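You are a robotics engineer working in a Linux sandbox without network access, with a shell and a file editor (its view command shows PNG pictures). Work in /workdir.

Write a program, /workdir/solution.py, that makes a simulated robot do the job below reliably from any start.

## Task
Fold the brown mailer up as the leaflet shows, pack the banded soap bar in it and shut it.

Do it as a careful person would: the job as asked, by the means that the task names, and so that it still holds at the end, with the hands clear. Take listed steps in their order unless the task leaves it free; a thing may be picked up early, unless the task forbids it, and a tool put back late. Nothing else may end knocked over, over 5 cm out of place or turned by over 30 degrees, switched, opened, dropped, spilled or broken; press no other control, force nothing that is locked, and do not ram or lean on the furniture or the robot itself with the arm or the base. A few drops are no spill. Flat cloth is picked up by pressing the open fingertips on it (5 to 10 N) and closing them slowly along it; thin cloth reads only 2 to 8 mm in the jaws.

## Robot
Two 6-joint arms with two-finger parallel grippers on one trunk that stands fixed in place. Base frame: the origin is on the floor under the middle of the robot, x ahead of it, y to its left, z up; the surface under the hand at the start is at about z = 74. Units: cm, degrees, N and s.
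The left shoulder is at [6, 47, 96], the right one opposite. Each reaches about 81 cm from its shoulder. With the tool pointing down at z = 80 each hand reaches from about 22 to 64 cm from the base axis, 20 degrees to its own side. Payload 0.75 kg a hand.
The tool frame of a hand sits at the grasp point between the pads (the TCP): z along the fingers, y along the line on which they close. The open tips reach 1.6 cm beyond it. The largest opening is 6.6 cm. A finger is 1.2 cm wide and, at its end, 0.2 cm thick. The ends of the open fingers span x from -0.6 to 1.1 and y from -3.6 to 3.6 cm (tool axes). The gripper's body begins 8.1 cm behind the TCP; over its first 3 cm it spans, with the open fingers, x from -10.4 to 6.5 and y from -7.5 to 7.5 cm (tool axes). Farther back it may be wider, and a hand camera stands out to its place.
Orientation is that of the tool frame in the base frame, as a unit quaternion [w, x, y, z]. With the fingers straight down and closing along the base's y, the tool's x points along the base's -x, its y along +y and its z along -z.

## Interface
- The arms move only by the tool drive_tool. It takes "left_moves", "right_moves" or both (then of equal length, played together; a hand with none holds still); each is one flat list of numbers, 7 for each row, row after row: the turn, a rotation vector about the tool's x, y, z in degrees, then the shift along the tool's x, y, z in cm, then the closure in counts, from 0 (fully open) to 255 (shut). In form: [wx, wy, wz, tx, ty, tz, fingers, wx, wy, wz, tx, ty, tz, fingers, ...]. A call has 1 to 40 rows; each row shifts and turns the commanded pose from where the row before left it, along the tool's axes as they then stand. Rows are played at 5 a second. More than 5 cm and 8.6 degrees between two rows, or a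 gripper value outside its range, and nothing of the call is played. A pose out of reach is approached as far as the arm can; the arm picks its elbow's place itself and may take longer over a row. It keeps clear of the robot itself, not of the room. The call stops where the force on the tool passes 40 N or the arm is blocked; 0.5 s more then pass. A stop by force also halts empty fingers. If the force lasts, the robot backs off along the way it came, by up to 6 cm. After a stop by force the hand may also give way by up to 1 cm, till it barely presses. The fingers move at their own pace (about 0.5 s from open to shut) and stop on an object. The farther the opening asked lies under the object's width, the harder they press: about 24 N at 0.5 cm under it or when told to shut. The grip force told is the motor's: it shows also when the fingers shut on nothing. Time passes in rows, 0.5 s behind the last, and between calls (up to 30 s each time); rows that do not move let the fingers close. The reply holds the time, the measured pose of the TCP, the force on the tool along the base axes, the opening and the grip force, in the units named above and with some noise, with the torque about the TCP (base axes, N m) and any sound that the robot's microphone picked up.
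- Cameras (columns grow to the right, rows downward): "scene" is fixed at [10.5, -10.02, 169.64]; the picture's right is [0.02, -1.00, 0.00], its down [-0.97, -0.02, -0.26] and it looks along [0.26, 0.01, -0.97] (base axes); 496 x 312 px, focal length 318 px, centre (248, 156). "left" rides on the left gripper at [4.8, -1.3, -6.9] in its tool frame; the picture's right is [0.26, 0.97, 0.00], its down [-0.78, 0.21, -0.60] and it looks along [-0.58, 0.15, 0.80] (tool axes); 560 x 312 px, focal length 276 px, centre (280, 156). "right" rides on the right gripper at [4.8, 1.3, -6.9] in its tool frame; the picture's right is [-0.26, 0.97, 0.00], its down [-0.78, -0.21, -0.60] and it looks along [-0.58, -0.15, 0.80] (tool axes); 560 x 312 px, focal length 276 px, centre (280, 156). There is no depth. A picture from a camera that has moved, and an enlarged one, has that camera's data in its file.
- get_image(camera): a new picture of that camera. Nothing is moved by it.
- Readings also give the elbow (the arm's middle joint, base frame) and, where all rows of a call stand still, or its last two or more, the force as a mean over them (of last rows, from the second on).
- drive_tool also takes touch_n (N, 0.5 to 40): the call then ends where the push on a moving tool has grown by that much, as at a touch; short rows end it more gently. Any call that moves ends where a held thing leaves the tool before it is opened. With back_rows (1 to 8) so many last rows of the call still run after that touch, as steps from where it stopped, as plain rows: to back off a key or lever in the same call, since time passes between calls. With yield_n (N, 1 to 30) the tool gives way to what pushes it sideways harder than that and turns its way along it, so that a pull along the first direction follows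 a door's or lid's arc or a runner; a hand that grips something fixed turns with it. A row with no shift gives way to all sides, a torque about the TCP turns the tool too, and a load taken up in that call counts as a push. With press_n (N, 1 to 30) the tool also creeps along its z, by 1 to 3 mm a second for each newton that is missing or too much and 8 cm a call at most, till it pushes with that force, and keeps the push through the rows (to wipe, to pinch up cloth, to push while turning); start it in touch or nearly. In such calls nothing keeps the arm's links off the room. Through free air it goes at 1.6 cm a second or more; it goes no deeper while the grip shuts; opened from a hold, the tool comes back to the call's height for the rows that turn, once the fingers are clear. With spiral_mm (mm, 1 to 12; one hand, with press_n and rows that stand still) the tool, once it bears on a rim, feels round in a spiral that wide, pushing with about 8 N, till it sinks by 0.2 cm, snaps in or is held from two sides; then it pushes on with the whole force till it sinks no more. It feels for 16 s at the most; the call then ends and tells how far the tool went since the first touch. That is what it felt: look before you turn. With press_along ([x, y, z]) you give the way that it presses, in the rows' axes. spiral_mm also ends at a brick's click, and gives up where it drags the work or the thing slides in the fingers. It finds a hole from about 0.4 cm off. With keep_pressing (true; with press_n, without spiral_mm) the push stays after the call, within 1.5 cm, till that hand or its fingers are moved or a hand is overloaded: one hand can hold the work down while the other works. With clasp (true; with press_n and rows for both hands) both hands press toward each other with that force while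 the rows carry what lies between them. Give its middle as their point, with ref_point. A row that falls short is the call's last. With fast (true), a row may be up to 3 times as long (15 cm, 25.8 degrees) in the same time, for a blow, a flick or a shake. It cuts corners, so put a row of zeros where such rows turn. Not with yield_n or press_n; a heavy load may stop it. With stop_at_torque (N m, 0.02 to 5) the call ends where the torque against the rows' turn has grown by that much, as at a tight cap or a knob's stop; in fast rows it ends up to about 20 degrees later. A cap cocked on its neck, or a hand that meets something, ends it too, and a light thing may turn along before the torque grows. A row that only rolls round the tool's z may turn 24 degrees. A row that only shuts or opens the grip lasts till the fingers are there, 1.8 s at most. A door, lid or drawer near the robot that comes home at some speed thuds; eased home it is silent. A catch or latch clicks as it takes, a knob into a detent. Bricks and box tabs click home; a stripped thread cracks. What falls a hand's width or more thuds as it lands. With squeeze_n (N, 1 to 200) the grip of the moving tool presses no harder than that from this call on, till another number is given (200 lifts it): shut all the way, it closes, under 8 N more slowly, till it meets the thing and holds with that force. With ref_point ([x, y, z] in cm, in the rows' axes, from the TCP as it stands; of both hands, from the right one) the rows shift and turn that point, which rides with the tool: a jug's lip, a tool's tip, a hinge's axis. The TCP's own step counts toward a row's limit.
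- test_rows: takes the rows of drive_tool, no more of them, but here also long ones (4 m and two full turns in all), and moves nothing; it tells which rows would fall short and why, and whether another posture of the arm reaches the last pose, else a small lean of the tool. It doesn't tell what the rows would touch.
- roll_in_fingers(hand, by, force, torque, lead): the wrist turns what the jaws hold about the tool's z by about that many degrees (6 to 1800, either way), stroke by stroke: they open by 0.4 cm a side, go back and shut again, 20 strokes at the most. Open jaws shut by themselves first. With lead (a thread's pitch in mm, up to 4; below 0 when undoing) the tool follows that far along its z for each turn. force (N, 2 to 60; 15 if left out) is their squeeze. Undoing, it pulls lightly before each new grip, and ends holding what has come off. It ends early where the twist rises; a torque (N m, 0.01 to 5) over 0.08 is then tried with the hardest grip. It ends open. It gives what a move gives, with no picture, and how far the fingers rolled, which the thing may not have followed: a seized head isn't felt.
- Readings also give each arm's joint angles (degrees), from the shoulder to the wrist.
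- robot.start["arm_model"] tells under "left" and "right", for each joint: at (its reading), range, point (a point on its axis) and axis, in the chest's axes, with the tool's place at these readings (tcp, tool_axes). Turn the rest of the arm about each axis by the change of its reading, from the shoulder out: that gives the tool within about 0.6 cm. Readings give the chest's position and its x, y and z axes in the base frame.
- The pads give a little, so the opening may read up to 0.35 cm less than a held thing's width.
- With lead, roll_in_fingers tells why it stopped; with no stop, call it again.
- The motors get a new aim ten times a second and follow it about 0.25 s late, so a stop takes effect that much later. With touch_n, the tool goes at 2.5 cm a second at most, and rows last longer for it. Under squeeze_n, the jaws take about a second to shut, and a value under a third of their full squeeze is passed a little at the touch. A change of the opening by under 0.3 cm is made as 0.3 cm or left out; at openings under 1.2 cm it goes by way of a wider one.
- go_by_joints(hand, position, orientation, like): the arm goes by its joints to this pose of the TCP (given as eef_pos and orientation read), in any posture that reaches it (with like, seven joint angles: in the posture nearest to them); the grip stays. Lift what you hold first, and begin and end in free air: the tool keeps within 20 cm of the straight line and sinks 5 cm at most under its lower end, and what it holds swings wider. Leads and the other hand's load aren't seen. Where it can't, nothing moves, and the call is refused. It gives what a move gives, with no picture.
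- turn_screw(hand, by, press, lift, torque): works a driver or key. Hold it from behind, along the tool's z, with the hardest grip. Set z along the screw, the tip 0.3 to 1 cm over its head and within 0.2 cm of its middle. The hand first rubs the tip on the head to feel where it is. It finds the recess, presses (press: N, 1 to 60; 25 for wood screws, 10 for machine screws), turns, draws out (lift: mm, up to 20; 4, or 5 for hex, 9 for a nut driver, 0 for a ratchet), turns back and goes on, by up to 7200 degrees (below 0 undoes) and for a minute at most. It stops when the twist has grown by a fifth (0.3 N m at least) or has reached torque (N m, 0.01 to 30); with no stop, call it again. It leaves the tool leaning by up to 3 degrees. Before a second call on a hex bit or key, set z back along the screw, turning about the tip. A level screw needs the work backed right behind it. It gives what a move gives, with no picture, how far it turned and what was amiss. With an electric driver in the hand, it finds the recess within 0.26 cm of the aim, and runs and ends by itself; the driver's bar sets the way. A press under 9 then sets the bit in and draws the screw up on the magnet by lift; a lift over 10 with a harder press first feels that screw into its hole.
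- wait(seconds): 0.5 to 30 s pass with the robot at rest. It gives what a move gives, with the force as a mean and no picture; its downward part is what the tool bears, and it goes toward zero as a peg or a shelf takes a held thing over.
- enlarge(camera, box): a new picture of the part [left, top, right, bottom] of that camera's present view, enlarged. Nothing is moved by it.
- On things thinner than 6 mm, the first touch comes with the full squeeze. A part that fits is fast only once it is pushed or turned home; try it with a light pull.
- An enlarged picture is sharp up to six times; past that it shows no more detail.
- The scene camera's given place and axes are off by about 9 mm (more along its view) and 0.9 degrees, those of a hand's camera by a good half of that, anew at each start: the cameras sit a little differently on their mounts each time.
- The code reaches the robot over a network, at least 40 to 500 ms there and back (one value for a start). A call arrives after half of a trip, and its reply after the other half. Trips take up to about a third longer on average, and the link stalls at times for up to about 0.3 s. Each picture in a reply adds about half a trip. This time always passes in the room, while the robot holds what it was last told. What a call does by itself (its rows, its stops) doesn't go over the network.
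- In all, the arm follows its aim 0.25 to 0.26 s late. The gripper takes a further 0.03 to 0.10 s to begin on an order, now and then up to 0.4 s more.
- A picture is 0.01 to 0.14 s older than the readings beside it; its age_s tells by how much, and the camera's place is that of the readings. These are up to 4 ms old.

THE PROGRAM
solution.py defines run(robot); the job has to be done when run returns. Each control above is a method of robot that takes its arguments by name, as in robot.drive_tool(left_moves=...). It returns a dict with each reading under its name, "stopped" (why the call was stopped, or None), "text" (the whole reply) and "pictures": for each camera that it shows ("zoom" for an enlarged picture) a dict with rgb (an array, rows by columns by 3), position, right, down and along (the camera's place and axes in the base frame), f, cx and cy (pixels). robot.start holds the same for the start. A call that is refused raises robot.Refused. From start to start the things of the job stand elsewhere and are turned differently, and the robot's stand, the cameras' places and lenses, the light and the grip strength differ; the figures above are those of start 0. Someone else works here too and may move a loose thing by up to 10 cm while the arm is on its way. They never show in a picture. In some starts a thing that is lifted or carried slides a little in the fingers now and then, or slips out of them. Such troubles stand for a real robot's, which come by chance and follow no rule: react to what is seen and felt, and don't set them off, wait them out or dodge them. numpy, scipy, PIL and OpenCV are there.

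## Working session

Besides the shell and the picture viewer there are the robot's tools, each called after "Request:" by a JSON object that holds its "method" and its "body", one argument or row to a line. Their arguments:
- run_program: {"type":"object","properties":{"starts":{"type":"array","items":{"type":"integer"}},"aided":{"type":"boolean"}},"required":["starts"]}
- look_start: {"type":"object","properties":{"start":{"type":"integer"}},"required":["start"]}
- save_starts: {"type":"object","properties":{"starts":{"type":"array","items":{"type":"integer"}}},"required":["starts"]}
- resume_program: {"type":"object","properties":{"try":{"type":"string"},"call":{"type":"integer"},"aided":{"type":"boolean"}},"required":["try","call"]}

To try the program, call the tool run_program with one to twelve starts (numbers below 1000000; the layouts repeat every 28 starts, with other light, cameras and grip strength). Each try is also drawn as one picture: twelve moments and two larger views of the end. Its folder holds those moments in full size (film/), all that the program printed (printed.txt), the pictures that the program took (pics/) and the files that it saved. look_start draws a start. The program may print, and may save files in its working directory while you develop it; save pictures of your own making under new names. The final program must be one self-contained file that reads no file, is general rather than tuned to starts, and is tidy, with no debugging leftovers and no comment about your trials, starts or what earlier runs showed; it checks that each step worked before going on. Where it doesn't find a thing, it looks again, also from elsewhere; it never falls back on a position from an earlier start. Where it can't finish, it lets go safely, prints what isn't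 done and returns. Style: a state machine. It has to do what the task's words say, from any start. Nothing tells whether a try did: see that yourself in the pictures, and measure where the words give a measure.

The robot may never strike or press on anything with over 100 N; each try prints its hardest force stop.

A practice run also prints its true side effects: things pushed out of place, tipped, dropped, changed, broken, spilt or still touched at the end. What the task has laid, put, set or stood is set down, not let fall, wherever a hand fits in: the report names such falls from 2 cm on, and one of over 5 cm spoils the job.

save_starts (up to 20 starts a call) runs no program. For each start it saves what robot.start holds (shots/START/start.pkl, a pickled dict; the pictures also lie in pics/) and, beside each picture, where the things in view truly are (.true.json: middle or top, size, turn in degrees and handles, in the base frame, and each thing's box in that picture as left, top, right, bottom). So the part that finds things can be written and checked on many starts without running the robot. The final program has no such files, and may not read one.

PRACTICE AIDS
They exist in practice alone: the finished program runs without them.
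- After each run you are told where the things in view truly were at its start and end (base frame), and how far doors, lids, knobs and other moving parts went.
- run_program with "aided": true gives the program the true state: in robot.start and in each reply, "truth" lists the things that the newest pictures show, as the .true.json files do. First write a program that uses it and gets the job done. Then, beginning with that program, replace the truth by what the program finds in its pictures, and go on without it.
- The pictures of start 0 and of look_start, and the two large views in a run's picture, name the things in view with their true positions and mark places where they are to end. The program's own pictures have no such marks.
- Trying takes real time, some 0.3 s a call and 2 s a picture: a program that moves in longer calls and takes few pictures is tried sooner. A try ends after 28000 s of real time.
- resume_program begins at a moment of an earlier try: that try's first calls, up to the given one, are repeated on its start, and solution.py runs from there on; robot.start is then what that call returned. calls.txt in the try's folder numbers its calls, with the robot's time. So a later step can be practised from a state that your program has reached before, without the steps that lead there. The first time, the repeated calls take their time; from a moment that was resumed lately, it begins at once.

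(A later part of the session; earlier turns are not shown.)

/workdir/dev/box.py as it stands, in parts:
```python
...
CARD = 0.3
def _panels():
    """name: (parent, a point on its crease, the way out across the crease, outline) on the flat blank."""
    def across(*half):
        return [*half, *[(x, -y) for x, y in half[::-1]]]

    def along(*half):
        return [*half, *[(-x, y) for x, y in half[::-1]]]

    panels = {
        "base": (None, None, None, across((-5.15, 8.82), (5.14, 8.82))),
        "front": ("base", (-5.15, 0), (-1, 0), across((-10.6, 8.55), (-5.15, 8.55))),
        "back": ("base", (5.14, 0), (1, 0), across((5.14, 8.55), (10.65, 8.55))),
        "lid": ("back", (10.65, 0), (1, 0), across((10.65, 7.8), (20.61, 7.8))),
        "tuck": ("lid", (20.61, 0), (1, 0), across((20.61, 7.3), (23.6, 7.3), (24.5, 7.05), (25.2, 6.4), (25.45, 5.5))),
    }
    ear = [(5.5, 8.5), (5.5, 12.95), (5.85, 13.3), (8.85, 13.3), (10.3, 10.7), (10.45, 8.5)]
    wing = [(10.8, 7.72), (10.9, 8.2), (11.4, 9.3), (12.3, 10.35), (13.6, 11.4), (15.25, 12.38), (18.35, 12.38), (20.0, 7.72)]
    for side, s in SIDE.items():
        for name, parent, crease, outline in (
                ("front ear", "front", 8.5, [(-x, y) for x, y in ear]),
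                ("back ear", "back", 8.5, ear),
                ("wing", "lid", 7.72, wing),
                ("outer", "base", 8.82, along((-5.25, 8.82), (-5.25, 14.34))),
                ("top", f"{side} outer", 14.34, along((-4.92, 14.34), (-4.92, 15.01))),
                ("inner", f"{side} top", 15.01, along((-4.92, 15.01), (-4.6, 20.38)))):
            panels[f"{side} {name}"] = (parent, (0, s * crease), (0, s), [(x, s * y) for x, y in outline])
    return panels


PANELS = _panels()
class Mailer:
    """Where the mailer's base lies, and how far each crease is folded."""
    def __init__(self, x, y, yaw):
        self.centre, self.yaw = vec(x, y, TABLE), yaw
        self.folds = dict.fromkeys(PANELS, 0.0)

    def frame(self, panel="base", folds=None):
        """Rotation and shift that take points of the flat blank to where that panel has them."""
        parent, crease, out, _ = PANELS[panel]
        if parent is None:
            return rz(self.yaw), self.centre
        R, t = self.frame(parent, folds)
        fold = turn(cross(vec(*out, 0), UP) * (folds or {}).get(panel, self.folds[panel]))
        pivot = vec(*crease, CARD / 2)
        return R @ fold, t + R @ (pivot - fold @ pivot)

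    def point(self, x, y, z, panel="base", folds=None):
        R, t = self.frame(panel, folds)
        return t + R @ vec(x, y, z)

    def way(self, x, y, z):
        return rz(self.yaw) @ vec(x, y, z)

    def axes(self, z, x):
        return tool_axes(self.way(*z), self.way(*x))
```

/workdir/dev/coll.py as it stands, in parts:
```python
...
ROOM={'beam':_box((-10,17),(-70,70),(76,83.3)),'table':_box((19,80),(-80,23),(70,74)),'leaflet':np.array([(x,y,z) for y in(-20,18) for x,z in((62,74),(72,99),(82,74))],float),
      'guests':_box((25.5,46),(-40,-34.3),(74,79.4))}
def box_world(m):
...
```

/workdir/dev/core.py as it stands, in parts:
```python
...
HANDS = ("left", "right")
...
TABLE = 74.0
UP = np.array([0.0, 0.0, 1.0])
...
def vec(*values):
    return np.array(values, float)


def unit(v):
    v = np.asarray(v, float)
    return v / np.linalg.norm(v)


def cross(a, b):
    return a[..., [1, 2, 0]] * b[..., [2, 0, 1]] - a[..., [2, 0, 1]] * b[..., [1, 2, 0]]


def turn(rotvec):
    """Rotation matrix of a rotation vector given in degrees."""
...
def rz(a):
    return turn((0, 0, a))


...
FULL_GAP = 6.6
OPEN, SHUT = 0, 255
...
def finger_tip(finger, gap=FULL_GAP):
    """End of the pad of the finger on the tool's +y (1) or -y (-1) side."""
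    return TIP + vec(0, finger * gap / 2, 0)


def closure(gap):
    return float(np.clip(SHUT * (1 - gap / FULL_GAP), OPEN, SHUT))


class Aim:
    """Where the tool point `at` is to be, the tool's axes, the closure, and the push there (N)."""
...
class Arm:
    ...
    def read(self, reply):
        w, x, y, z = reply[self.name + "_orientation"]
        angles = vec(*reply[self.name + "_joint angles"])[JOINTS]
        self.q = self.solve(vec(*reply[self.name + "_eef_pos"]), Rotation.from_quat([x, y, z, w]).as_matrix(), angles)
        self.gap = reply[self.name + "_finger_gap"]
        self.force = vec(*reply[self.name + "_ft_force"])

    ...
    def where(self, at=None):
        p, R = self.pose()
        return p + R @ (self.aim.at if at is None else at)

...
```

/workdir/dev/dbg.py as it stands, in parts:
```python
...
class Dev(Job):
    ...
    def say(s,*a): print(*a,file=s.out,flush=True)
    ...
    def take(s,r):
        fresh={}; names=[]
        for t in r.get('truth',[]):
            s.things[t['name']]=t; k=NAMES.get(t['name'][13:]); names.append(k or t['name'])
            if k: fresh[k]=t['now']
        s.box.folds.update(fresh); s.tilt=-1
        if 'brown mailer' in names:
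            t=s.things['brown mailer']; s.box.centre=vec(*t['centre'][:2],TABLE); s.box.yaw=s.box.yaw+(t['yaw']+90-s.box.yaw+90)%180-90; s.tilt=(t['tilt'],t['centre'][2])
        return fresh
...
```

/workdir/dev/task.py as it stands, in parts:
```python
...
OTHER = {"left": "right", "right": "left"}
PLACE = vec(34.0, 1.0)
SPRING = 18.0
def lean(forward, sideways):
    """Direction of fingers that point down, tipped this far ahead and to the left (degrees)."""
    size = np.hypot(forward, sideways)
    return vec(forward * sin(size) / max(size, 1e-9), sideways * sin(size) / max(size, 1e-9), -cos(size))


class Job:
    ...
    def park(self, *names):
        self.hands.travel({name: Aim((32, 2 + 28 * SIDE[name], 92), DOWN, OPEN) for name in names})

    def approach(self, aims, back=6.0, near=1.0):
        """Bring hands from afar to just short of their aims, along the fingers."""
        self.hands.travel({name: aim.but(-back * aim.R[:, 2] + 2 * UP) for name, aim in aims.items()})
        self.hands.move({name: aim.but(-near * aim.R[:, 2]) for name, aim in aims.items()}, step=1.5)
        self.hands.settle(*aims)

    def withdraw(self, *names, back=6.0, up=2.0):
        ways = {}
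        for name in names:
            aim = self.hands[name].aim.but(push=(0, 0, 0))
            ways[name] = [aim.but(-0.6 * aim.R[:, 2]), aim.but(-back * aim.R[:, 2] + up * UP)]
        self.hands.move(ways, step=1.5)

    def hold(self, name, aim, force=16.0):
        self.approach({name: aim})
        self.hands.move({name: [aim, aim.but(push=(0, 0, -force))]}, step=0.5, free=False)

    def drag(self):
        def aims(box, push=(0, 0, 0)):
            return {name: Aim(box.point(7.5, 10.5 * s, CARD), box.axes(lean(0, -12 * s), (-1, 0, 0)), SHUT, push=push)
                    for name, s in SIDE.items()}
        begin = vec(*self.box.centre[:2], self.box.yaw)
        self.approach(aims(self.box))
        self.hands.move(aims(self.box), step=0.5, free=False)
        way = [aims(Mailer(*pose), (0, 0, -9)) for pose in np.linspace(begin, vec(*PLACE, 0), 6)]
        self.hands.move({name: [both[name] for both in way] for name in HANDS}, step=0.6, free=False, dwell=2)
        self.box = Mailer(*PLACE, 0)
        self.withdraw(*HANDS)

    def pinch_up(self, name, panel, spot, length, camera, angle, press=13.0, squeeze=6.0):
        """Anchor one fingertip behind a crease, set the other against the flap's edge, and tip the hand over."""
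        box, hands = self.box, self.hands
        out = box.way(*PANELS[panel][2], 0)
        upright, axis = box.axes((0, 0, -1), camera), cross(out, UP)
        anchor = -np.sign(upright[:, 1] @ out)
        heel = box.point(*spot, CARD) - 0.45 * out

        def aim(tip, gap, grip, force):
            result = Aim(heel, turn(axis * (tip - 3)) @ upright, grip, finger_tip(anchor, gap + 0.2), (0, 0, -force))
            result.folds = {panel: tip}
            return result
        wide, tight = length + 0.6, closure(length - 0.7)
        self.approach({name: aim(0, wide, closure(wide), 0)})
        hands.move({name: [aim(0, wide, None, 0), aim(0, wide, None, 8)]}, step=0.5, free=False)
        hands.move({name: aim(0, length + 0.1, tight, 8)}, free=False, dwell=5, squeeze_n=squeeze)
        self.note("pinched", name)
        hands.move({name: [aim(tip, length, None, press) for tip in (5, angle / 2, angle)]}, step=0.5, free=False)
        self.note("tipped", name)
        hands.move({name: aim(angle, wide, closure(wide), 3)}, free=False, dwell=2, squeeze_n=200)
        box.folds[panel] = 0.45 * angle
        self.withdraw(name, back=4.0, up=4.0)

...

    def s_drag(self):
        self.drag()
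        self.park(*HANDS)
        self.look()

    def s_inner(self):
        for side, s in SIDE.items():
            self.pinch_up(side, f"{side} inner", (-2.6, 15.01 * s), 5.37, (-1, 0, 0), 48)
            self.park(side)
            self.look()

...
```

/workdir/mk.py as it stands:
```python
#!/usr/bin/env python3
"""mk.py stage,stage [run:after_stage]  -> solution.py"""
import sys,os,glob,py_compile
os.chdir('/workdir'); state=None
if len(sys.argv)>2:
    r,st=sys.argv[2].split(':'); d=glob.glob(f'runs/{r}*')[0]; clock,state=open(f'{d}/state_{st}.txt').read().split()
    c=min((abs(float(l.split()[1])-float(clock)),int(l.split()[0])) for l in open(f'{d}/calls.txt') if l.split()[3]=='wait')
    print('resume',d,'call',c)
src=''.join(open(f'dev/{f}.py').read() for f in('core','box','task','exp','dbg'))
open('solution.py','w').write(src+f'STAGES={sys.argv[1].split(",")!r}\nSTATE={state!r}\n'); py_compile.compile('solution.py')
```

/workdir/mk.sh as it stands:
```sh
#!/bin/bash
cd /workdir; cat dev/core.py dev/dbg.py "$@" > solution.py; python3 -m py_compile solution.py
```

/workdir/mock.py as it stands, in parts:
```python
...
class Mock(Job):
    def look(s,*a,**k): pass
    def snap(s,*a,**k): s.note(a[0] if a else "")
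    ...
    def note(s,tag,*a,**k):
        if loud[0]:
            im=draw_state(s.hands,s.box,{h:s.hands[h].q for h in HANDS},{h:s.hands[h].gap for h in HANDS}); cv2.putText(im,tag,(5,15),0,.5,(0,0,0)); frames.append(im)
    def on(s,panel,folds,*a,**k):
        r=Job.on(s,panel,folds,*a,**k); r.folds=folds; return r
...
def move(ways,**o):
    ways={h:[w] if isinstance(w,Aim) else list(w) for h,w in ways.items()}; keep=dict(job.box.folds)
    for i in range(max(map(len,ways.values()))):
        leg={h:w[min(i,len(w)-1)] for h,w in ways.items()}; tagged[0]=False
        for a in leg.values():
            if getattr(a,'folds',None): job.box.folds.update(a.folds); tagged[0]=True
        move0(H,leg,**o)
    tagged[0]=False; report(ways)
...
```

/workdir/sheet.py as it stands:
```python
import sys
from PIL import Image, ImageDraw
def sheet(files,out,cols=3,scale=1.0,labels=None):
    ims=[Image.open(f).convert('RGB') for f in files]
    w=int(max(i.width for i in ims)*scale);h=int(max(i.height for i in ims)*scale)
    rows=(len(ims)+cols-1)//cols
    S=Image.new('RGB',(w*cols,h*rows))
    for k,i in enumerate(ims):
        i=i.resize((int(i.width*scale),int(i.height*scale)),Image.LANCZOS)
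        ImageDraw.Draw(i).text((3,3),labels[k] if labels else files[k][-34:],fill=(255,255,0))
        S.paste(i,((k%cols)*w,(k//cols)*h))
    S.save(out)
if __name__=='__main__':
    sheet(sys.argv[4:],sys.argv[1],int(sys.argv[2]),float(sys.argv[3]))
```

Request:
{"method": "resume_program", "body": {
  "try": "runs/019_start5",
  "call": 16,
  "aided": true
}}

```text
start 5: the program crashed; ended at 43 s after 8 calls; force stops 1, the hardest at 48 N; side effects: none; picture: runs/030_start5/film.png
truly, at the start (base frame, cm): brown mailer middle [32.4, -4.2, 74.1], turned -85.0 degrees; banded soap bar middle [46.8, -27.5, 75.5], turned 14.0 degrees; brown mailer inside top [32.8, -4.1, 74.3], turned -85.0 degrees; brown mailer left outer wall middle [31.4, 7.4, 74.1], turned to -0.0 degrees (shut 90.0, open 0.0); brown mailer left wall top middle [31.1, 10.5, 74.1], turned to -0.0 degrees (shut 90.0, open 0.0); brown mailer left back ear middle [39.2, 7.2, 74.1], turned to 0.0 degrees (shut 90.0, open 0.0); brown mailer left inner wall middle [30.8, 13.5, 74.1], turned to -0.0 degrees (shut 90.0, open 0.0); brown mailer left front ear middle [23.7, 5.9, 74.1], turned to -0.0 degrees (shut 90.0, open 0.0); guest soap middle [44.8, -37.0, 76.7], turned -93.0 degrees; brown mailer back wall middle [40.3, -3.5, 74.1], turned to -0.0 degrees (shut 90.0, open 0.0); guest soap middle [38.8, -37.0, 76.7], turned -88.0 degrees; brown mailer left lid wing middle [47.2, 6.8, 74.1], turned to 0.0 degrees (shut 90.0, open 0.0); brown mailer front wall middle [24.5, -4.8, 74.1], turned to 0.0 degrees (shut 90.0, open 0.0); guest soap middle [32.8, -37.0, 76.7], turned -92.0 degrees; brown mailer lid middle [48.0, -2.8, 74.1], turned to -0.0 degrees (shut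 90.0, open 0.0); brown mailer right inner wall middle [33.9, -21.8, 74.1], turned to -0.0 degrees (shut 90.0, open 0.0)
truly, at the end (base frame, cm): brown mailer middle [34.0, -0.2, 74.2], turned -87.0 degrees; banded soap bar middle [46.8, -27.5, 75.5], turned 14.0 degrees; brown mailer inside top [34.4, -0.2, 74.3], turned -87.0 degrees; brown mailer left inner wall middle [33.1, 17.4, 74.2], turned to 0.0 degrees (shut 90.0, open 0.0); brown mailer left wall top middle [33.3, 14.4, 74.2], turned to 0.0 degrees (shut 90.0, open 0.0); brown mailer left outer wall middle [33.4, 11.3, 74.2], turned to 0.0 degrees (shut 90.0, open 0.0); guest soap middle [32.8, -37.0, 76.7], turned -92.0 degrees; guest soap middle [26.8, -37.0, 76.7], turned -87.0 degrees; brown mailer left back ear middle [41.2, 10.9, 74.2], turned to 0.0 degrees (shut 90.0, open 0.0); brown mailer right inner wall middle [35.0, -17.9, 74.2], turned to -0.0 degrees (shut 90.0, open 0.0); guest soap middle [38.8, -37.0, 76.7], turned -88.0 degrees; brown mailer right wall top middle [34.8, -14.9, 74.2], turned to -0.0 degrees (shut 90.0, open 0.0); brown mailer left front ear middle [25.7, 10.0, 74.2], turned to 0.0 degrees (shut 90.0, open 0.0); guest soap middle [44.8, -37.0, 76.7], turned -93.0 degrees; brown mailer right outer wall middle [34.7, -11.8, 74.2], turned to 0.0 degrees (shut 90.0, open 0.0); brown mailer right front ear middle [26.9, -11.4, 74.2], turned to 0.0 degrees (shut 90.0, open 0.0)
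truly, parts that move: brown mailer left outer wall turns from 90 (shut) to 0 (open) degrees: -0 at the start, -0 to -0 on the way, 0 at the end; brown mailer left wall top turns from 90 (shut) to 0 (open) degrees: -0 at the start, -0 to -0 on the way, 0 at the end; brown mailer left back ear turns from 90 (shut) to 0 (open) degrees: 0 at the start, 0 to 0 on the way, 0 at the end; brown mailer left inner wall turns from 90 (shut) to 0 (open) degrees: -0 at the start, -0 to -0 on the way, 0 at the end; brown mailer left front ear turns from 90 (shut) to 0 (open) degrees: -0 at the start, -0 to -0 on the way, 0 at the end; brown mailer back wall turns from 90 (shut) to 0 (open) degrees: -0 at the start, -0 to -0 on the way, -0 at the end; brown mailer left lid wing turns from 90 (shut) to 0 (open) degrees: 0 at the start, 0 to 0 on the way, 0 at the end; brown mailer front wall turns from 90 (shut) to 0 (open) degrees: 0 at the start, 0 to 0 on the way, 0 at the end
Traceback (most recent call last):
  File "solution.py", line 599, in run
    getattr(job,'s_'+name)(); job.save(name)
    ~~~~~~~~~~~~~~~~~~~~~~^^
  File "solution.py", line 537, in s_side
    H.move({'left':Aim((35,31,z),DOWN,SHUT)},free=False); s.say(z,H['left'].where(),H['left'].force)
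    ~~~~~~^^^^^^^^^^^^^^^^^^^^^^^^^^^^^^^^^^^^^^^^^^^^^^
  File "solution.py", line 306, in move
    self._follow(*self._trace(ways, step), free, dwell, **options)
    ~~~~~~~~~~~~^^^^^^^^^^^^^^^^^^^^^^^^^^^^^^^^^^^^^^^^^^^^^^^^^^
  File "solution.py", line 294, in _follow
    self._play(commands, **options)
    ~~~~~~~~~~^^^^^^^^^^^^^^^^^^^^^
  File "solution.py", line 274, in _play
    raise Trouble(f"a move was stopped: {self.reply['stopped']}")
<run_path>.Trouble: a move was stopped: stopped in row 3 (left hand): the force on the tool passed its limit at 48 N (the readings are from after the stop); the commanded pose is now the measured one
```

```bash
cd /workdir && d=$(ls -d runs/* | tail -1); cat $d/out.txt; python3 sheet.py /tmp/s.png 3 0.85 $d/v_*.png
```

```text
[3] a M [34.  -0.2] 3.0 (0, 74.2) 
[4] b M [34.  -0.2] 3.0 (0, 74.2) 
76.0 [34.92 31.05 76.1 ] [-3.9  2.5  0.8]
75.0 [34.88 31.1  75.1 ] [-3.   2.5  1.5]
```

View /tmp/s.png

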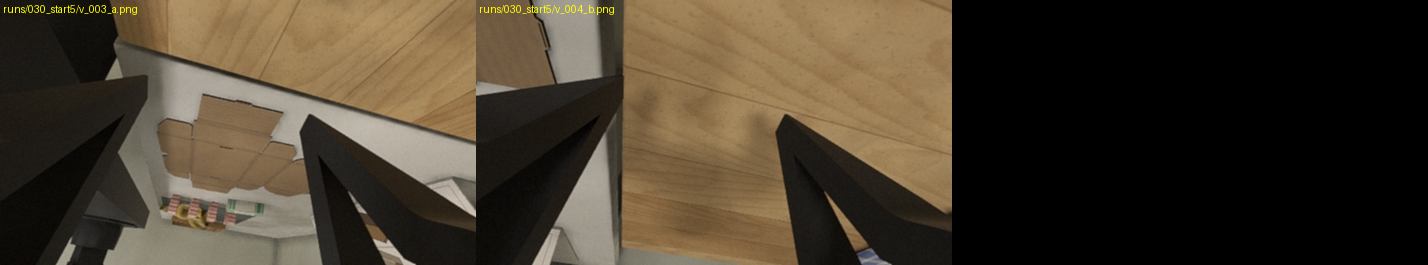

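```bash
cd /workdir && sed -i "s/'guests':/'wood':_box((18,62),(24,80),(70,75.1)),'guests':/" dev/coll.py && cat > dev/exp.py <<'EOF'
def pinch3(s,name,panel,spot,length,camera,tilts,first=10.0,press=22.0,squeeze=6.0,behind=0.6,under=1.0):
    box,H=s.box,s.hands
    out=box.way(*PANELS[panel][2],0); upright,axis=box.axes((0,0,-1),camera),cross(out,UP)
    anchor=-np.sign(upright[:,1]@out); heel=box.point(*spot,CARD)-behind*out
    def aim(tilt,grip,force,slack=0.0):
        return Aim(heel,turn(axis*tilt)@upright,grip,finger_tip(anchor,length+behind+slack),(0,0,-force))
    def tell(tag,pic=True):
        a=H[name]; r=H.reply
        if pic: s.take(s.robot.get_image(camera=name))
        pad=a.where(finger_tip(-anchor,a.gap)); an=a.where(finger_tip(anchor,a.gap)); h=box.point(*spot,0)
        s.say('  ',tag,'fold',box.folds[panel],'gap',a.gap,r[name+'_gripper_force'],'Fz',a.force[2],'anchor %.2f %.2f pad %.2f %.2f'%((an-h)@out,an[2]-TABLE,(pad-h)@out,pad[2]-TABLE))
    wide=min(length+behind+0.4,FULL_GAP); tight=closure(length+behind-under); sl=wide+0.2-length-behind
    s.approach({name:aim(-3,closure(wide),0,sl)},back=2.0)
    H.move({name:[aim(-3,None,0,sl),aim(-3.5,None,first,sl)]},step=0.5,free=False); tell('down')
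    H.move({name:aim(-3.5,tight,first)},free=False,dwell=5,squeeze_n=squeeze); tell('sq')
    for t in tilts:
        H.move({name:aim(t,None,press)},free=False,dwell=0); tell(f'tilt{t}')
    try: H.move({name:[aim(t,closure(wide),press,sl),aim(t,closure(wide),0,sl)]},free=False,dwell=2,squeeze_n=200)
    except Slipped: s.say('slipped')
    s.withdraw(name,back=2.0,up=1.0)
Job.pinch3=pinch3
def s_pinch(s):
    T=(-6,-4.5,-3,-2,-1,0,1.5,3,5,7)
    s.pinch3('left','front',(-5.15,4.5),5.45,(0,1,0),T); s.snap('free')
    s.pinch3('left','left inner',(-2.6,15.01),5.37,(-1,0,0),T); s.snap('free')
Job.s_pinch=s_pinch
EOF
./mk.py pinch 019:drag
```

```text
resume runs/019_start5 call (0.0, 16)
```

Request:
{"method": "resume_program", "body": {
  "try": "runs/019_start5",
  "call": 16,
  "aided": true
}}

```text
start 5: the program ran to its end; ended at 96 s after 65 calls; force stops 0; side effects: none; picture: runs/031_start5/film.png
truly, at the start (base frame, cm): brown mailer middle [32.4, -4.2, 74.1], turned -85.0 degrees; banded soap bar middle [46.8, -27.5, 75.5], turned 14.0 degrees; brown mailer inside top [32.8, -4.1, 74.3], turned -85.0 degrees; brown mailer left outer wall middle [31.4, 7.4, 74.1], turned to -0.0 degrees (shut 90.0, open 0.0); brown mailer left wall top middle [31.1, 10.5, 74.1], turned to -0.0 degrees (shut 90.0, open 0.0); brown mailer left back ear middle [39.2, 7.2, 74.1], turned to 0.0 degrees (shut 90.0, open 0.0); brown mailer left inner wall middle [30.8, 13.5, 74.1], turned to -0.0 degrees (shut 90.0, open 0.0); brown mailer left front ear middle [23.7, 5.9, 74.1], turned to -0.0 degrees (shut 90.0, open 0.0); guest soap middle [44.8, -37.0, 76.7], turned -93.0 degrees; brown mailer back wall middle [40.3, -3.5, 74.1], turned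 to -0.0 degrees (shut 90.0, open 0.0); guest soap middle [38.8, -37.0, 76.7], turned -88.0 degrees; brown mailer left lid wing middle [47.2, 6.8, 74.1], turned to 0.0 degrees (shut 90.0, open 0.0); brown mailer front wall middle [24.5, -4.8, 74.1], turned to 0.0 degrees (shut 90.0, open 0.0); guest soap middle [32.8, -37.0, 76.7], turned -92.0 degrees; brown mailer lid middle [48.0, -2.8, 74.1], turned to -0.0 degrees (shut 90.0, open 0.0); brown mailer right inner wall middle [33.9, -21.8, 74.1], turned to -0.0 degrees (shut 90.0, open 0.0)
truly, at the end (base frame, cm): brown mailer middle [34.5, -1.1, 74.2], turned -87.0 degrees; banded soap bar middle [46.8, -27.5, 75.5], turned 14.0 degrees; brown mailer inside top [34.9, -1.0, 74.3], turned -87.0 degrees; brown mailer left inner wall middle [33.8, 16.6, 74.2], turned to 0.5 degrees (shut 90.0, open 0.0); brown mailer left wall top middle [33.9, 13.6, 74.2], turned to -0.3 degrees (shut 90.0, open 0.0); brown mailer left outer wall middle [34.0, 10.5, 74.2], turned to -0.0 degrees (shut 90.0, open 0.0); brown mailer left front ear middle [26.3, 9.3, 74.2], turned to 0.0 degrees (shut 90.0, open 0.0); brown mailer left back ear middle [41.8, 10.0, 74.2], turned to 0.0 degrees (shut 90.0, open 0.0); brown mailer front wall middle [26.7, -1.4, 74.2], turned to 0.1 degrees (shut 90.0, open 0.0); guest soap middle [32.8, -37.0, 76.7], turned -92.0 degrees; brown mailer left lid wing middle [49.8, 9.3, 74.2], turned to 0.0 degrees (shut 90.0, open 0.0); brown mailer right inner wall middle [35.3, -18.7, 74.2], turned to -0.0 degrees (shut 90.0, open 0.0); guest soap middle [26.8, -37.0, 76.7], turned -87.0 degrees; brown mailer back wall middle [42.5, -0.7, 74.2], turned to -0.0 degrees (shut 90.0, open 0.0); guest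 soap middle [38.8, -37.0, 76.7], turned -88.0 degrees; brown mailer right wall top middle [35.2, -15.7, 74.2], turned to -0.0 degrees (shut 90.0, open 0.0)
truly, parts that move: brown mailer left outer wall turns from 90 (shut) to 0 (open) degrees: -0 at the start, -0 to -0 on the way, -0 at the end; brown mailer left wall top turns from 90 (shut) to 0 (open) degrees: -0 at the start, -0.4 to -0 on the way, -0.3 at the end; brown mailer left back ear turns from 90 (shut) to 0 (open) degrees: 0 at the start, 0 to 0 on the way, 0 at the end; brown mailer left inner wall turns from 90 (shut) to 0 (open) degrees: -0 at the start, -0 to 0.5 on the way, 0.5 at the end; brown mailer left front ear turns from 90 (shut) to 0 (open) degrees: -0 at the start, -0 to -0 on the way, 0 at the end; brown mailer back wall turns from 90 (shut) to 0 (open) degrees: -0 at the start, -0 to -0 on the way, -0 at the end; brown mailer left lid wing turns from 90 (shut) to 0 (open) degrees: 0 at the start, 0 to 0 on the way, 0 at the end; brown mailer front wall turns from 90 (shut) to 0 (open) degrees: 0 at the start, 0 to 5.1 on the way, 0.1 at the end
```

```bash
cd /workdir && d=$(ls -d runs/* | tail -1); cat $d/out.txt
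```

```text
   down fold 0.0 gap 6.58 0.1 Fz 4.8 anchor -0.38 0.26 pad 6.19 -0.06
   sq fold 0.0 gap 5.74 7.3 Fz 8.5 anchor -0.33 0.24 pad 5.40 -0.01
   tilt-6 fold -0.0 gap 5.74 7.3 Fz 10.8 anchor -0.33 0.24 pad 5.40 -0.07
   tilt-4.5 fold 1.3 gap 5.74 7.5 Fz 7.9 anchor -0.33 0.25 pad 5.40 0.06
   tilt-3 fold 2.0 gap 5.38 2.9 Fz 4.3 anchor 0.12 0.26 pad 5.50 0.20
   tilt-2 fold 2.7 gap 5.29 6.1 Fz 7.7 anchor 0.19 0.26 pad 5.48 0.29
   tilt-1 fold 3.6 gap 5.29 5.8 Fz 7.1 anchor 0.16 0.26 pad 5.45 0.39
   tilt0 fold 4.4 gap 5.29 5.6 Fz 7.3 anchor 0.16 0.27 pad 5.44 0.47
   tilt1.5 fold 5.1 gap 5.29 6.0 Fz 9.0 anchor 0.17 0.29 pad 5.45 0.60
   tilt3 fold 0.0 gap 5.07 0.1 Fz 5.9 anchor 0.21 0.28 pad 5.26 0.71
   tilt5 fold 0.0 gap 5.07 0.0 Fz 5.0 anchor 0.22 0.26 pad 5.25 0.86
   tilt7 fold 0.0 gap 5.07 0.0 Fz 3.5 anchor 0.19 0.29 pad 5.20 1.04
[3] free M [34.4 -0.3] 3.0 (0, 74.2) 
   down fold -0.0 gap 6.47 0.1 Fz 2.2 anchor -0.42 0.38 pad 6.04 0.04
   sq fold 0.1 gap 5.21 4.3 Fz 5.2 anchor 0.08 0.31 pad 5.28 0.06
   tilt-6 fold 0.1 gap 5.07 0.6 Fz 17.1 anchor 0.24 0.50 pad 5.29 0.06
   tilt-4.5 fold 0.1 gap 5.04 0.0 Fz 13.2 anchor 0.27 0.37 pad 5.30 0.07
   tilt-3 fold 0.3 gap 5.04 0.1 Fz 12.3 anchor 0.27 0.33 pad 5.31 0.15
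   tilt-2 fold 0.4 gap 5.04 0.1 Fz 13.0 anchor 0.24 0.32 pad 5.28 0.20
   tilt-1 fold 0.4 gap 5.01 0.0 Fz 16.1 anchor 0.27 0.31 pad 5.27 0.31
   tilt0 fold 0.4 gap 5.01 0.2 Fz 13.0 anchor 0.27 0.31 pad 5.27 0.38
   tilt1.5 fold 0.4 gap 5.01 0.1 Fz 14.6 anchor 0.25 0.30 pad 5.25 0.50
   tilt3 fold 0.4 gap 5.01 0.0 Fz 12.2 anchor 0.26 0.32 pad 5.26 0.64
   tilt5 fold 0.4 gap 5.04 0.1 Fz 9.4 anchor 0.25 0.33 pad 5.27 0.80
   tilt7 fold 0.4 gap 5.04 0.1 Fz 8.9 anchor 0.24 0.32 pad 5.24 0.96
[4] free M [34.5 -1.1] 3.0 (0, 74.2) 
```

```bash
cd /workdir && python3 - <<'EOF'
s=open('dev/box.py').read()
s=s.replace('''        self.folds = dict.fromkeys(PANELS, 0.0)
''','''        self.folds = dict.fromkeys(PANELS, 0.0)     # under "base": its tilt about the front crease
''')
s=s.replace('''        if parent is None:
            return rz(self.yaw), self.centre
        R, t = self.frame(parent, folds)
''','''        R, t = self.frame(parent, folds) if parent else (rz(self.yaw), self.centre)
''')
s=s.replace('"base": (None, None, None,','"base": (None, (-5.15, 0), (1, 0),')
open('dev/box.py','w').write(s)
s=open('dev/task.py').read()
s=s.replace('PLACE = vec(34.0, 1.0)','PLACE = vec(34.0, 1.0, 10.0)').replace('np.linspace(begin, vec(*PLACE, 0), 6)','np.linspace(begin, PLACE, 6)').replace('Mailer(*PLACE, 0)','Mailer(*PLACE)')
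i=s.index('    def pinch_up'); j=s.index('    def s_drag'); k=s.index('    def s_inner')
s=s[:i]+'''    def pry(self, name, panel, spot, out, camera, folds, push=5.5):
        """Set a pad against the edge at `spot`, which faces `out`, and lift it by friction through the folds."""
        box, hands = self.box, self.hands
        out = unit(vec(*out, 0))
        upright = box.axes((0, 0, -1), camera)
        at = finger_tip(np.sign(upright[:, 1] @ box.way(*out)), FULL_GAP + 0.2)
        R = turn(10 * cross(UP, box.way(*out))) @ upright

        def aim(fold, off=0.0, force=0.0, down=0.0):
            normal = box.frame(panel, fold)[0] @ out
            return self.on(panel, fold, vec(*spot, 0) + off * out, R, OPEN, at=at, push=-force * normal - down * UP)
        self.approach({name: aim({}, 0.6)})
        hands.move({name: [aim({}, 0.6), aim({}, 0.6, 0, 5), aim({}, 0, 0, 5), aim({}, 0, push, 4)]}, step=0.4, free=False)
        self.note("touch", name)
        hands.move({name: [aim(fold, 0, push) for fold in folds]}, step=0.9, free=False, dwell=0)
        self.note("pried", name)
        hands.move({name: [aim(folds[-1]), aim(folds[-1], 1.5)]}, free=False)
        self.withdraw(name, back=4.0)

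'''+s[j:k]+'''    def s_lift(self):
        box = self.box
        self.hold("right", Aim(box.point(-6.6, 0, CARD), box.axes(lean(0, 35), (-1, 0, 0)), SHUT), 24)
        self.note("held", "right", cam=False)
        self.pry("left", "left wing", (19.3, 9.77), (0.94, 0.34), (-0.34, 0.94, 0), [{"base": a, "front": a} for a in (2, 6, 12, 18, 24)])
        self.note("free", cam=False)
'''
open('dev/task.py','w').write(s)
s=open('dev/dbg.py').read()
s=s.replace("t=s.things['brown mailer']; s.box.centre=","t=s.things['brown mailer']; s.box.folds['base']=0; s.box.centre=")
open('dev/dbg.py','w').write(s)
EOF
echo > dev/exp.py; ./mock.py drag,lift lift; ./mk.py drag,drag,lift
```

```text
lift
  pry:70<s_lift:84 l  l.finger+1/left wing=0.1
  pry:72<s_lift:84 l  l.finger+1/left wing=0.2
rows 116
```

Request:
{"method": "run_program", "body": {
  "starts": [5],
  "aided": true
}}

```text
start 5: the program ran to its end; ended at 87 s after 50 calls; force stops 0; side effects: order box front is still touched; picture: runs/032_start5/film.png
truly, at the start (base frame, cm): brown mailer middle [32.4, -4.2, 74.1], turned -85.0 degrees; banded soap bar middle [46.8, -27.5, 75.5], turned 14.0 degrees; brown mailer inside top [32.8, -4.1, 74.3], turned -85.0 degrees; brown mailer left outer wall middle [31.4, 7.4, 74.1], turned to -0.0 degrees (shut 90.0, open 0.0); brown mailer left wall top middle [31.1, 10.5, 74.1], turned to -0.0 degrees (shut 90.0, open 0.0); brown mailer left back ear middle [39.2, 7.2, 74.1], turned to 0.0 degrees (shut 90.0, open 0.0); brown mailer left inner wall middle [30.8, 13.5, 74.1], turned to -0.0 degrees (shut 90.0, open 0.0); brown mailer left front ear middle [23.7, 5.9, 74.1], turned to -0.0 degrees (shut 90.0, open 0.0); guest soap middle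 [44.8, -37.0, 76.7], turned -93.0 degrees; brown mailer back wall middle [40.3, -3.5, 74.1], turned to -0.0 degrees (shut 90.0, open 0.0); guest soap middle [38.8, -37.0, 76.7], turned -88.0 degrees; brown mailer left lid wing middle [47.2, 6.8, 74.1], turned to 0.0 degrees (shut 90.0, open 0.0); brown mailer front wall middle [24.5, -4.8, 74.1], turned to 0.0 degrees (shut 90.0, open 0.0); guest soap middle [32.8, -37.0, 76.7], turned -92.0 degrees; brown mailer lid middle [48.0, -2.8, 74.1], turned to -0.0 degrees (shut 90.0, open 0.0); brown mailer right inner wall middle [33.9, -21.8, 74.1], turned to -0.0 degrees (shut 90.0, open 0.0)
truly, at the end (base frame, cm): brown mailer middle [34.3, 0.1, 74.2], turned -78.0 degrees; banded soap bar middle [46.8, -27.5, 75.5], turned 14.0 degrees; brown mailer inside top [34.7, 0.2, 74.3], turned -78.0 degrees; brown mailer front wall middle [26.6, -1.6, 74.1], turned to 0.0 degrees (shut 90.0, open 0.0); brown mailer right front ear middle [28.9, -12.0, 74.2], turned to 0.0 degrees (shut 90.0, open 0.0); brown mailer left front ear middle [24.5, 9.0, 74.2], turned to 0.0 degrees (shut 90.0, open 0.0); brown mailer right outer wall middle [36.7, -11.3, 74.2], turned to 0.6 degrees (shut 90.0, open 0.0); brown mailer left outer wall middle [31.9, 11.4, 74.2], turned to 0.6 degrees (shut 90.0, open 0.0); brown mailer back wall middle [42.0, 1.7, 74.2], turned to -0.0 degrees (shut 90.0, open 0.0); brown mailer right wall top middle [37.3, -14.3, 74.2], turned to -0.0 degrees (shut 90.0, open 0.0); brown mailer left wall top middle [31.2, 14.5, 74.2], turned to -0.0 degrees (shut 90.0, open 0.0); brown mailer right back ear middle [44.1, -8.8, 74.2], turned to 0.0 degrees (shut 90.0, open 0.0); brown mailer right inner wall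 middle [38.0, -17.2, 74.2], turned to -0.0 degrees (shut 90.0, open 0.0); brown mailer left lid wing middle [47.6, 12.8, 74.2], turned to 0.1 degrees (shut 90.0, open 0.0); brown mailer left back ear middle [39.6, 12.2, 74.2], turned to 0.0 degrees (shut 90.0, open 0.0); brown mailer left inner wall middle [30.6, 17.4, 74.2], turned to -0.0 degrees (shut 90.0, open 0.0)
truly, parts that move: brown mailer left outer wall turns from 90 (shut) to 0 (open) degrees: -0 at the start, -0 to 0.6 on the way, 0.6 at the end; brown mailer left wall top turns from 90 (shut) to 0 (open) degrees: -0 at the start, -0 to -0 on the way, -0 at the end; brown mailer left back ear turns from 90 (shut) to 0 (open) degrees: 0 at the start, 0 to 0 on the way, 0 at the end; brown mailer left inner wall turns from 90 (shut) to 0 (open) degrees: -0 at the start, -0 to -0 on the way, -0 at the end; brown mailer left front ear turns from 90 (shut) to 0 (open) degrees: -0 at the start, -0 to -0 on the way, 0 at the end; brown mailer back wall turns from 90 (shut) to 0 (open) degrees: -0 at the start, -0 to -0 on the way, -0 at the end; brown mailer left lid wing turns from 90 (shut) to 0 (open) degrees: 0 at the start, 0 to 0.1 on the way, 0.1 at the end; brown mailer front wall turns from 90 (shut) to 0 (open) degrees: 0 at the start, 0 to 0.1 on the way, 0 at the end
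```

```bash
cd /workdir && d=$(ls -d runs/* | tail -1); cat $d/out.txt; python3 sheet.py /tmp/s.png 4 0.62 $d/v_00[4-9]*.png
```

```text
[1] look M [32.4 -4.2] 5.0 (0, 74.1) 
[2] look M [34.2 -0.2] 12.0 (0, 74.2) 
[3] look M [34.2  0. ] 12.0 (0, 74.2) 
   held r miss [ 0.15 -0.2   0.06] F [ 1.  2. 22.] gap 0.0
[4] held M [34.3  0.1] 12.0 (0, 74.2) 
   touch l miss [0.26 0.11 0.14] F [-4. 13. -0.] gap 6.61
[5] touch M [34.3  0.1] 12.0 (0, 74.2) 
   pried l miss [-2.71 -2.84 -0.45] F [ 4. -5. -3.] gap 6.58
[6] pried M [34.3  0.1] 12.0 (0, 74.2) 
[7] free M [34.3  0.1] 12.0 (0, 74.2) 
```

View /tmp/s.png

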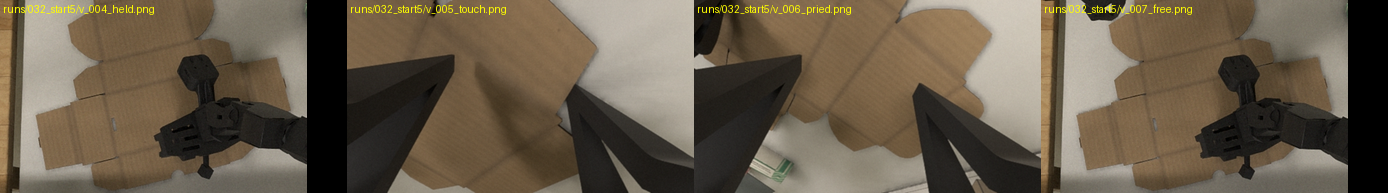

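```bash
cd /workdir && python3 - <<'EOF'
s=open('dev/task.py').read()
s=s.replace("[aim({}, 0.6), aim({}, 0.6, 0, 5), aim({}, 0, 0, 5), aim({}, 0, push, 4)]","[aim({}, 0.6), aim({}, 0.6, 0, 6), aim({}, 0, 0, 6), aim({}, 0, push / 2, 8), aim({}, 0, push, 10), aim({}, 0, push, 16)]")
s=s.replace('''        hands.move({name: [aim(fold, 0, push) for fold in folds]}, step=0.9, free=False, dwell=0)
''','''        hands.move({name: [aim({}, 0, push, 8), aim({}, 0, push, 3)]}, free=False, dwell=0)
        self.note("eased", name)
        for fold in folds:
            hands.move({name: [aim(fold, 0, push)]}, step=0.9, free=False, dwell=0)
            self.note("pry", name)
''')
open('dev/task.py','w').write(s)
EOF
./mk.py lift 032:drag
```

```text
resume runs/032_start5 call (0.0, 27)
```

Request:
{"method": "resume_program", "body": {
  "try": "runs/032_start5",
  "call": 27,
  "aided": true
}}

```text
start 5: the program ran to its end; ended at 94 s after 33 calls; force stops 0; side effects: order box front is still touched; picture: runs/033_start5/film.png
truly, at the start (base frame, cm): brown mailer middle [32.4, -4.2, 74.1], turned -85.0 degrees; banded soap bar middle [46.8, -27.5, 75.5], turned 14.0 degrees; brown mailer inside top [32.8, -4.1, 74.3], turned -85.0 degrees; brown mailer left outer wall middle [31.4, 7.4, 74.1], turned to -0.0 degrees (shut 90.0, open 0.0); brown mailer left wall top middle [31.1, 10.5, 74.1], turned to -0.0 degrees (shut 90.0, open 0.0); brown mailer left back ear middle [39.2, 7.2, 74.1], turned to 0.0 degrees (shut 90.0, open 0.0); brown mailer left inner wall middle [30.8, 13.5, 74.1], turned to -0.0 degrees (shut 90.0, open 0.0); brown mailer left front ear middle [23.7, 5.9, 74.1], turned to -0.0 degrees (shut 90.0, open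 0.0); guest soap middle [44.8, -37.0, 76.7], turned -93.0 degrees; brown mailer back wall middle [40.3, -3.5, 74.1], turned to -0.0 degrees (shut 90.0, open 0.0); guest soap middle [38.8, -37.0, 76.7], turned -88.0 degrees; brown mailer left lid wing middle [47.2, 6.8, 74.1], turned to 0.0 degrees (shut 90.0, open 0.0); brown mailer front wall middle [24.5, -4.8, 74.1], turned to 0.0 degrees (shut 90.0, open 0.0); guest soap middle [32.8, -37.0, 76.7], turned -92.0 degrees; brown mailer lid middle [48.0, -2.8, 74.1], turned to -0.0 degrees (shut 90.0, open 0.0); brown mailer right inner wall middle [33.9, -21.8, 74.1], turned to -0.0 degrees (shut 90.0, open 0.0)
truly, at the end (base frame, cm): brown mailer middle [34.2, 0.0, 74.2], turned -78.0 degrees; banded soap bar middle [46.8, -27.5, 75.5], turned 14.0 degrees; brown mailer inside top [34.6, 0.1, 74.3], turned -78.0 degrees; brown mailer front wall middle [26.5, -1.6, 74.1], turned to 0.0 degrees (shut 90.0, open 0.0); brown mailer right front ear middle [28.9, -12.1, 74.2], turned to 0.0 degrees (shut 90.0, open 0.0); brown mailer left front ear middle [24.4, 8.9, 74.2], turned to 0.0 degrees (shut 90.0, open 0.0); brown mailer right outer wall middle [36.6, -11.3, 74.2], turned to 0.7 degrees (shut 90.0, open 0.0); brown mailer back wall middle [42.0, 1.7, 74.2], turned to -0.0 degrees (shut 90.0, open 0.0); brown mailer left outer wall middle [31.8, 11.4, 74.2], turned to 0.7 degrees (shut 90.0, open 0.0); brown mailer right wall top middle [37.3, -14.3, 74.2], turned to -0.0 degrees (shut 90.0, open 0.0); brown mailer right back ear middle [44.0, -8.9, 74.2], turned to 0.0 degrees (shut 90.0, open 0.0); brown mailer left wall top middle [31.2, 14.4, 74.2], turned to -0.0 degrees (shut 90.0, open 0.0); brown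 mailer right inner wall middle [37.9, -17.3, 74.3], turned to -0.0 degrees (shut 90.0, open 0.0); brown mailer left lid wing middle [47.6, 12.8, 74.2], turned to 0.1 degrees (shut 90.0, open 0.0); brown mailer left back ear middle [39.6, 12.1, 74.2], turned to 0.0 degrees (shut 90.0, open 0.0); brown mailer left inner wall middle [30.5, 17.3, 74.3], turned to -0.0 degrees (shut 90.0, open 0.0)
truly, parts that move: brown mailer left outer wall turns from 90 (shut) to 0 (open) degrees: -0 at the start, -0 to 0.7 on the way, 0.7 at the end; brown mailer left wall top turns from 90 (shut) to 0 (open) degrees: -0 at the start, -0 to -0 on the way, -0 at the end; brown mailer left back ear turns from 90 (shut) to 0 (open) degrees: 0 at the start, 0 to 0 on the way, 0 at the end; brown mailer left inner wall turns from 90 (shut) to 0 (open) degrees: -0 at the start, -0 to -0 on the way, -0 at the end; brown mailer left front ear turns from 90 (shut) to 0 (open) degrees: -0 at the start, -0 to -0 on the way, 0 at the end; brown mailer back wall turns from 90 (shut) to 0 (open) degrees: -0 at the start, -0 to 7.7 on the way, -0 at the end; brown mailer left lid wing turns from 90 (shut) to 0 (open) degrees: 0 at the start, 0 to 6.9 on the way, 0.1 at the end; brown mailer front wall turns from 90 (shut) to 0 (open) degrees: 0 at the start, 0 to 3.8 on the way, 0 at the end
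```

```bash
cd /workdir && d=$(ls -d runs/* | tail -1); cat $d/out.txt
```

```text
   held r miss [ 0.18 -0.27  0.05] F [-1. -0. 20.] gap 0.0
[4] held M [34.3  0. ] 12.0 (0, 74.2) 
   touch l miss [0.14 0.16 0.14] F [-4. 15.  8.] gap 6.61
[5] touch M [34.3  0. ] 12.0 (0, 74.2) 
   eased l miss [0.13 0.14 0.22] F [-0. 11.  0.] gap 6.61
[6] eased M [34.3  0. ] 12.0 (0, 74.2) 
   pry l miss [ 0.12  0.16 -0.37] F [20. -4. -6.] gap 6.61
[7] pry M [34.2  0. ] 12.0 (1, 74.2) 
   pry l miss [ 0.03  0.17 -0.23] F [16. -2. -4.] gap 6.61
[8] pry M [34.2  0. ] 12.0 (1, 74.3) back=4 Lw=3 lid=4
   pry l miss [-0.06  0.12 -0.27] F [ 3.  7. -4.] gap 6.61
[9] pry M [34.2  0. ] 12.0 (4, 74.5) back=8 front=4 Lw=7 lid=7
   pry l miss [-2.73 -3.02 -0.3 ] F [-8.  6. -3.] gap 6.58
[10] pry M [34.2  0. ] 12.0 (0, 74.2) 
   pry l miss [-2.27 -2.65 -0.49] F [ 7. -6. -3.] gap 6.58
[11] pry M [34.2  0. ] 12.0 (0, 74.2) 
   pried l miss [-2.27 -2.65 -0.49] F [ 7. -6. -3.] gap 6.58
[12] pried M [34.2  0. ] 12.0 (0, 74.2) 
[13] free M [34.2  0. ] 12.0 (0, 74.2) 
```

```bash
cd /workdir && python3 - <<'EOF'
s=open('dev/task.py').read()
i=s.index('        self.note("touch", name)'); j=s.index('        self.note("pried", name)')
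s=s[:i]+'''        hands.move({name: [aim({}, 0, push, 6)] + [aim(fold, 0, push) for fold in folds]}, step=1.6, free=False, dwell=0)
'''+s[j:]
s=s.replace("push=5.5):","push=5.0):")
open('dev/task.py','w').write(s)
EOF
cat > dev/exp.py <<'EOF'
def s_four(s):
    b=s.box
    s.hold("right", Aim(b.point(0.5, 1, CARD), b.axes(lean(0, 42), (-1, 0, 0)), SHUT), 24)
    s.pry('left','front',(-10.6,6.0),(-1,0),(0,1,0),[{'front':a} for a in (4,15,30,45)]); s.note('free',cam=False)
    s.pry("left", "left wing", (19.3, 9.77), (0.94, 0.34), (-0.34, 0.94, 0), [{"back": a} for a in (2, 8, 14, 20, 26, 32)],push=4); s.note('free',cam=False)
    s.pry('left','left inner',(-2.2,20.38),(0,1),(-1,0,0),[{'left outer':a} for a in (2,9,16,23,30)],push=4); s.note('free',cam=False)
    s.withdraw('right'); s.park(*HANDS); s.look()
    s.hold("left", Aim(b.point(-1, -1, CARD), b.axes(lean(0, -35), (-1, 0, 0)), SHUT), 24)
    s.pry('right','right inner',(-2.2,-20.38),(0,-1),(-1,0,0),[{'right outer':a} for a in (2,9,16,23,30)],push=4); s.note('free',cam=False)
Job.s_four=s_four
EOF
./mock.py drag,four four; ./mk.py four 032:drag
```

```text
four
  pry:68<s_four:88 l  l.dummy/r.cam=1.1
  pry:69<s_four:88 l  l.finger-1/front=0.2 l.dummy/r.cam=1.1
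  pry:69<s_four:89 l  l.finger+1/left wing=0.1
  pry:71<s_four:89 l  l.finger+1/left wing=0.2
  pry:69<s_four:90 l  l.finger+1/left inner=0.2
  pry:71<s_four:90 l  l.finger+1/left inner=0.2
  pry:69<s_four:93 r  r.finger-1/right inner=0.2
  pry:71<s_four:93 r  r.finger-1/right inner=0.2
rows 258
resume runs/032_start5 call (0.0, 27)
```

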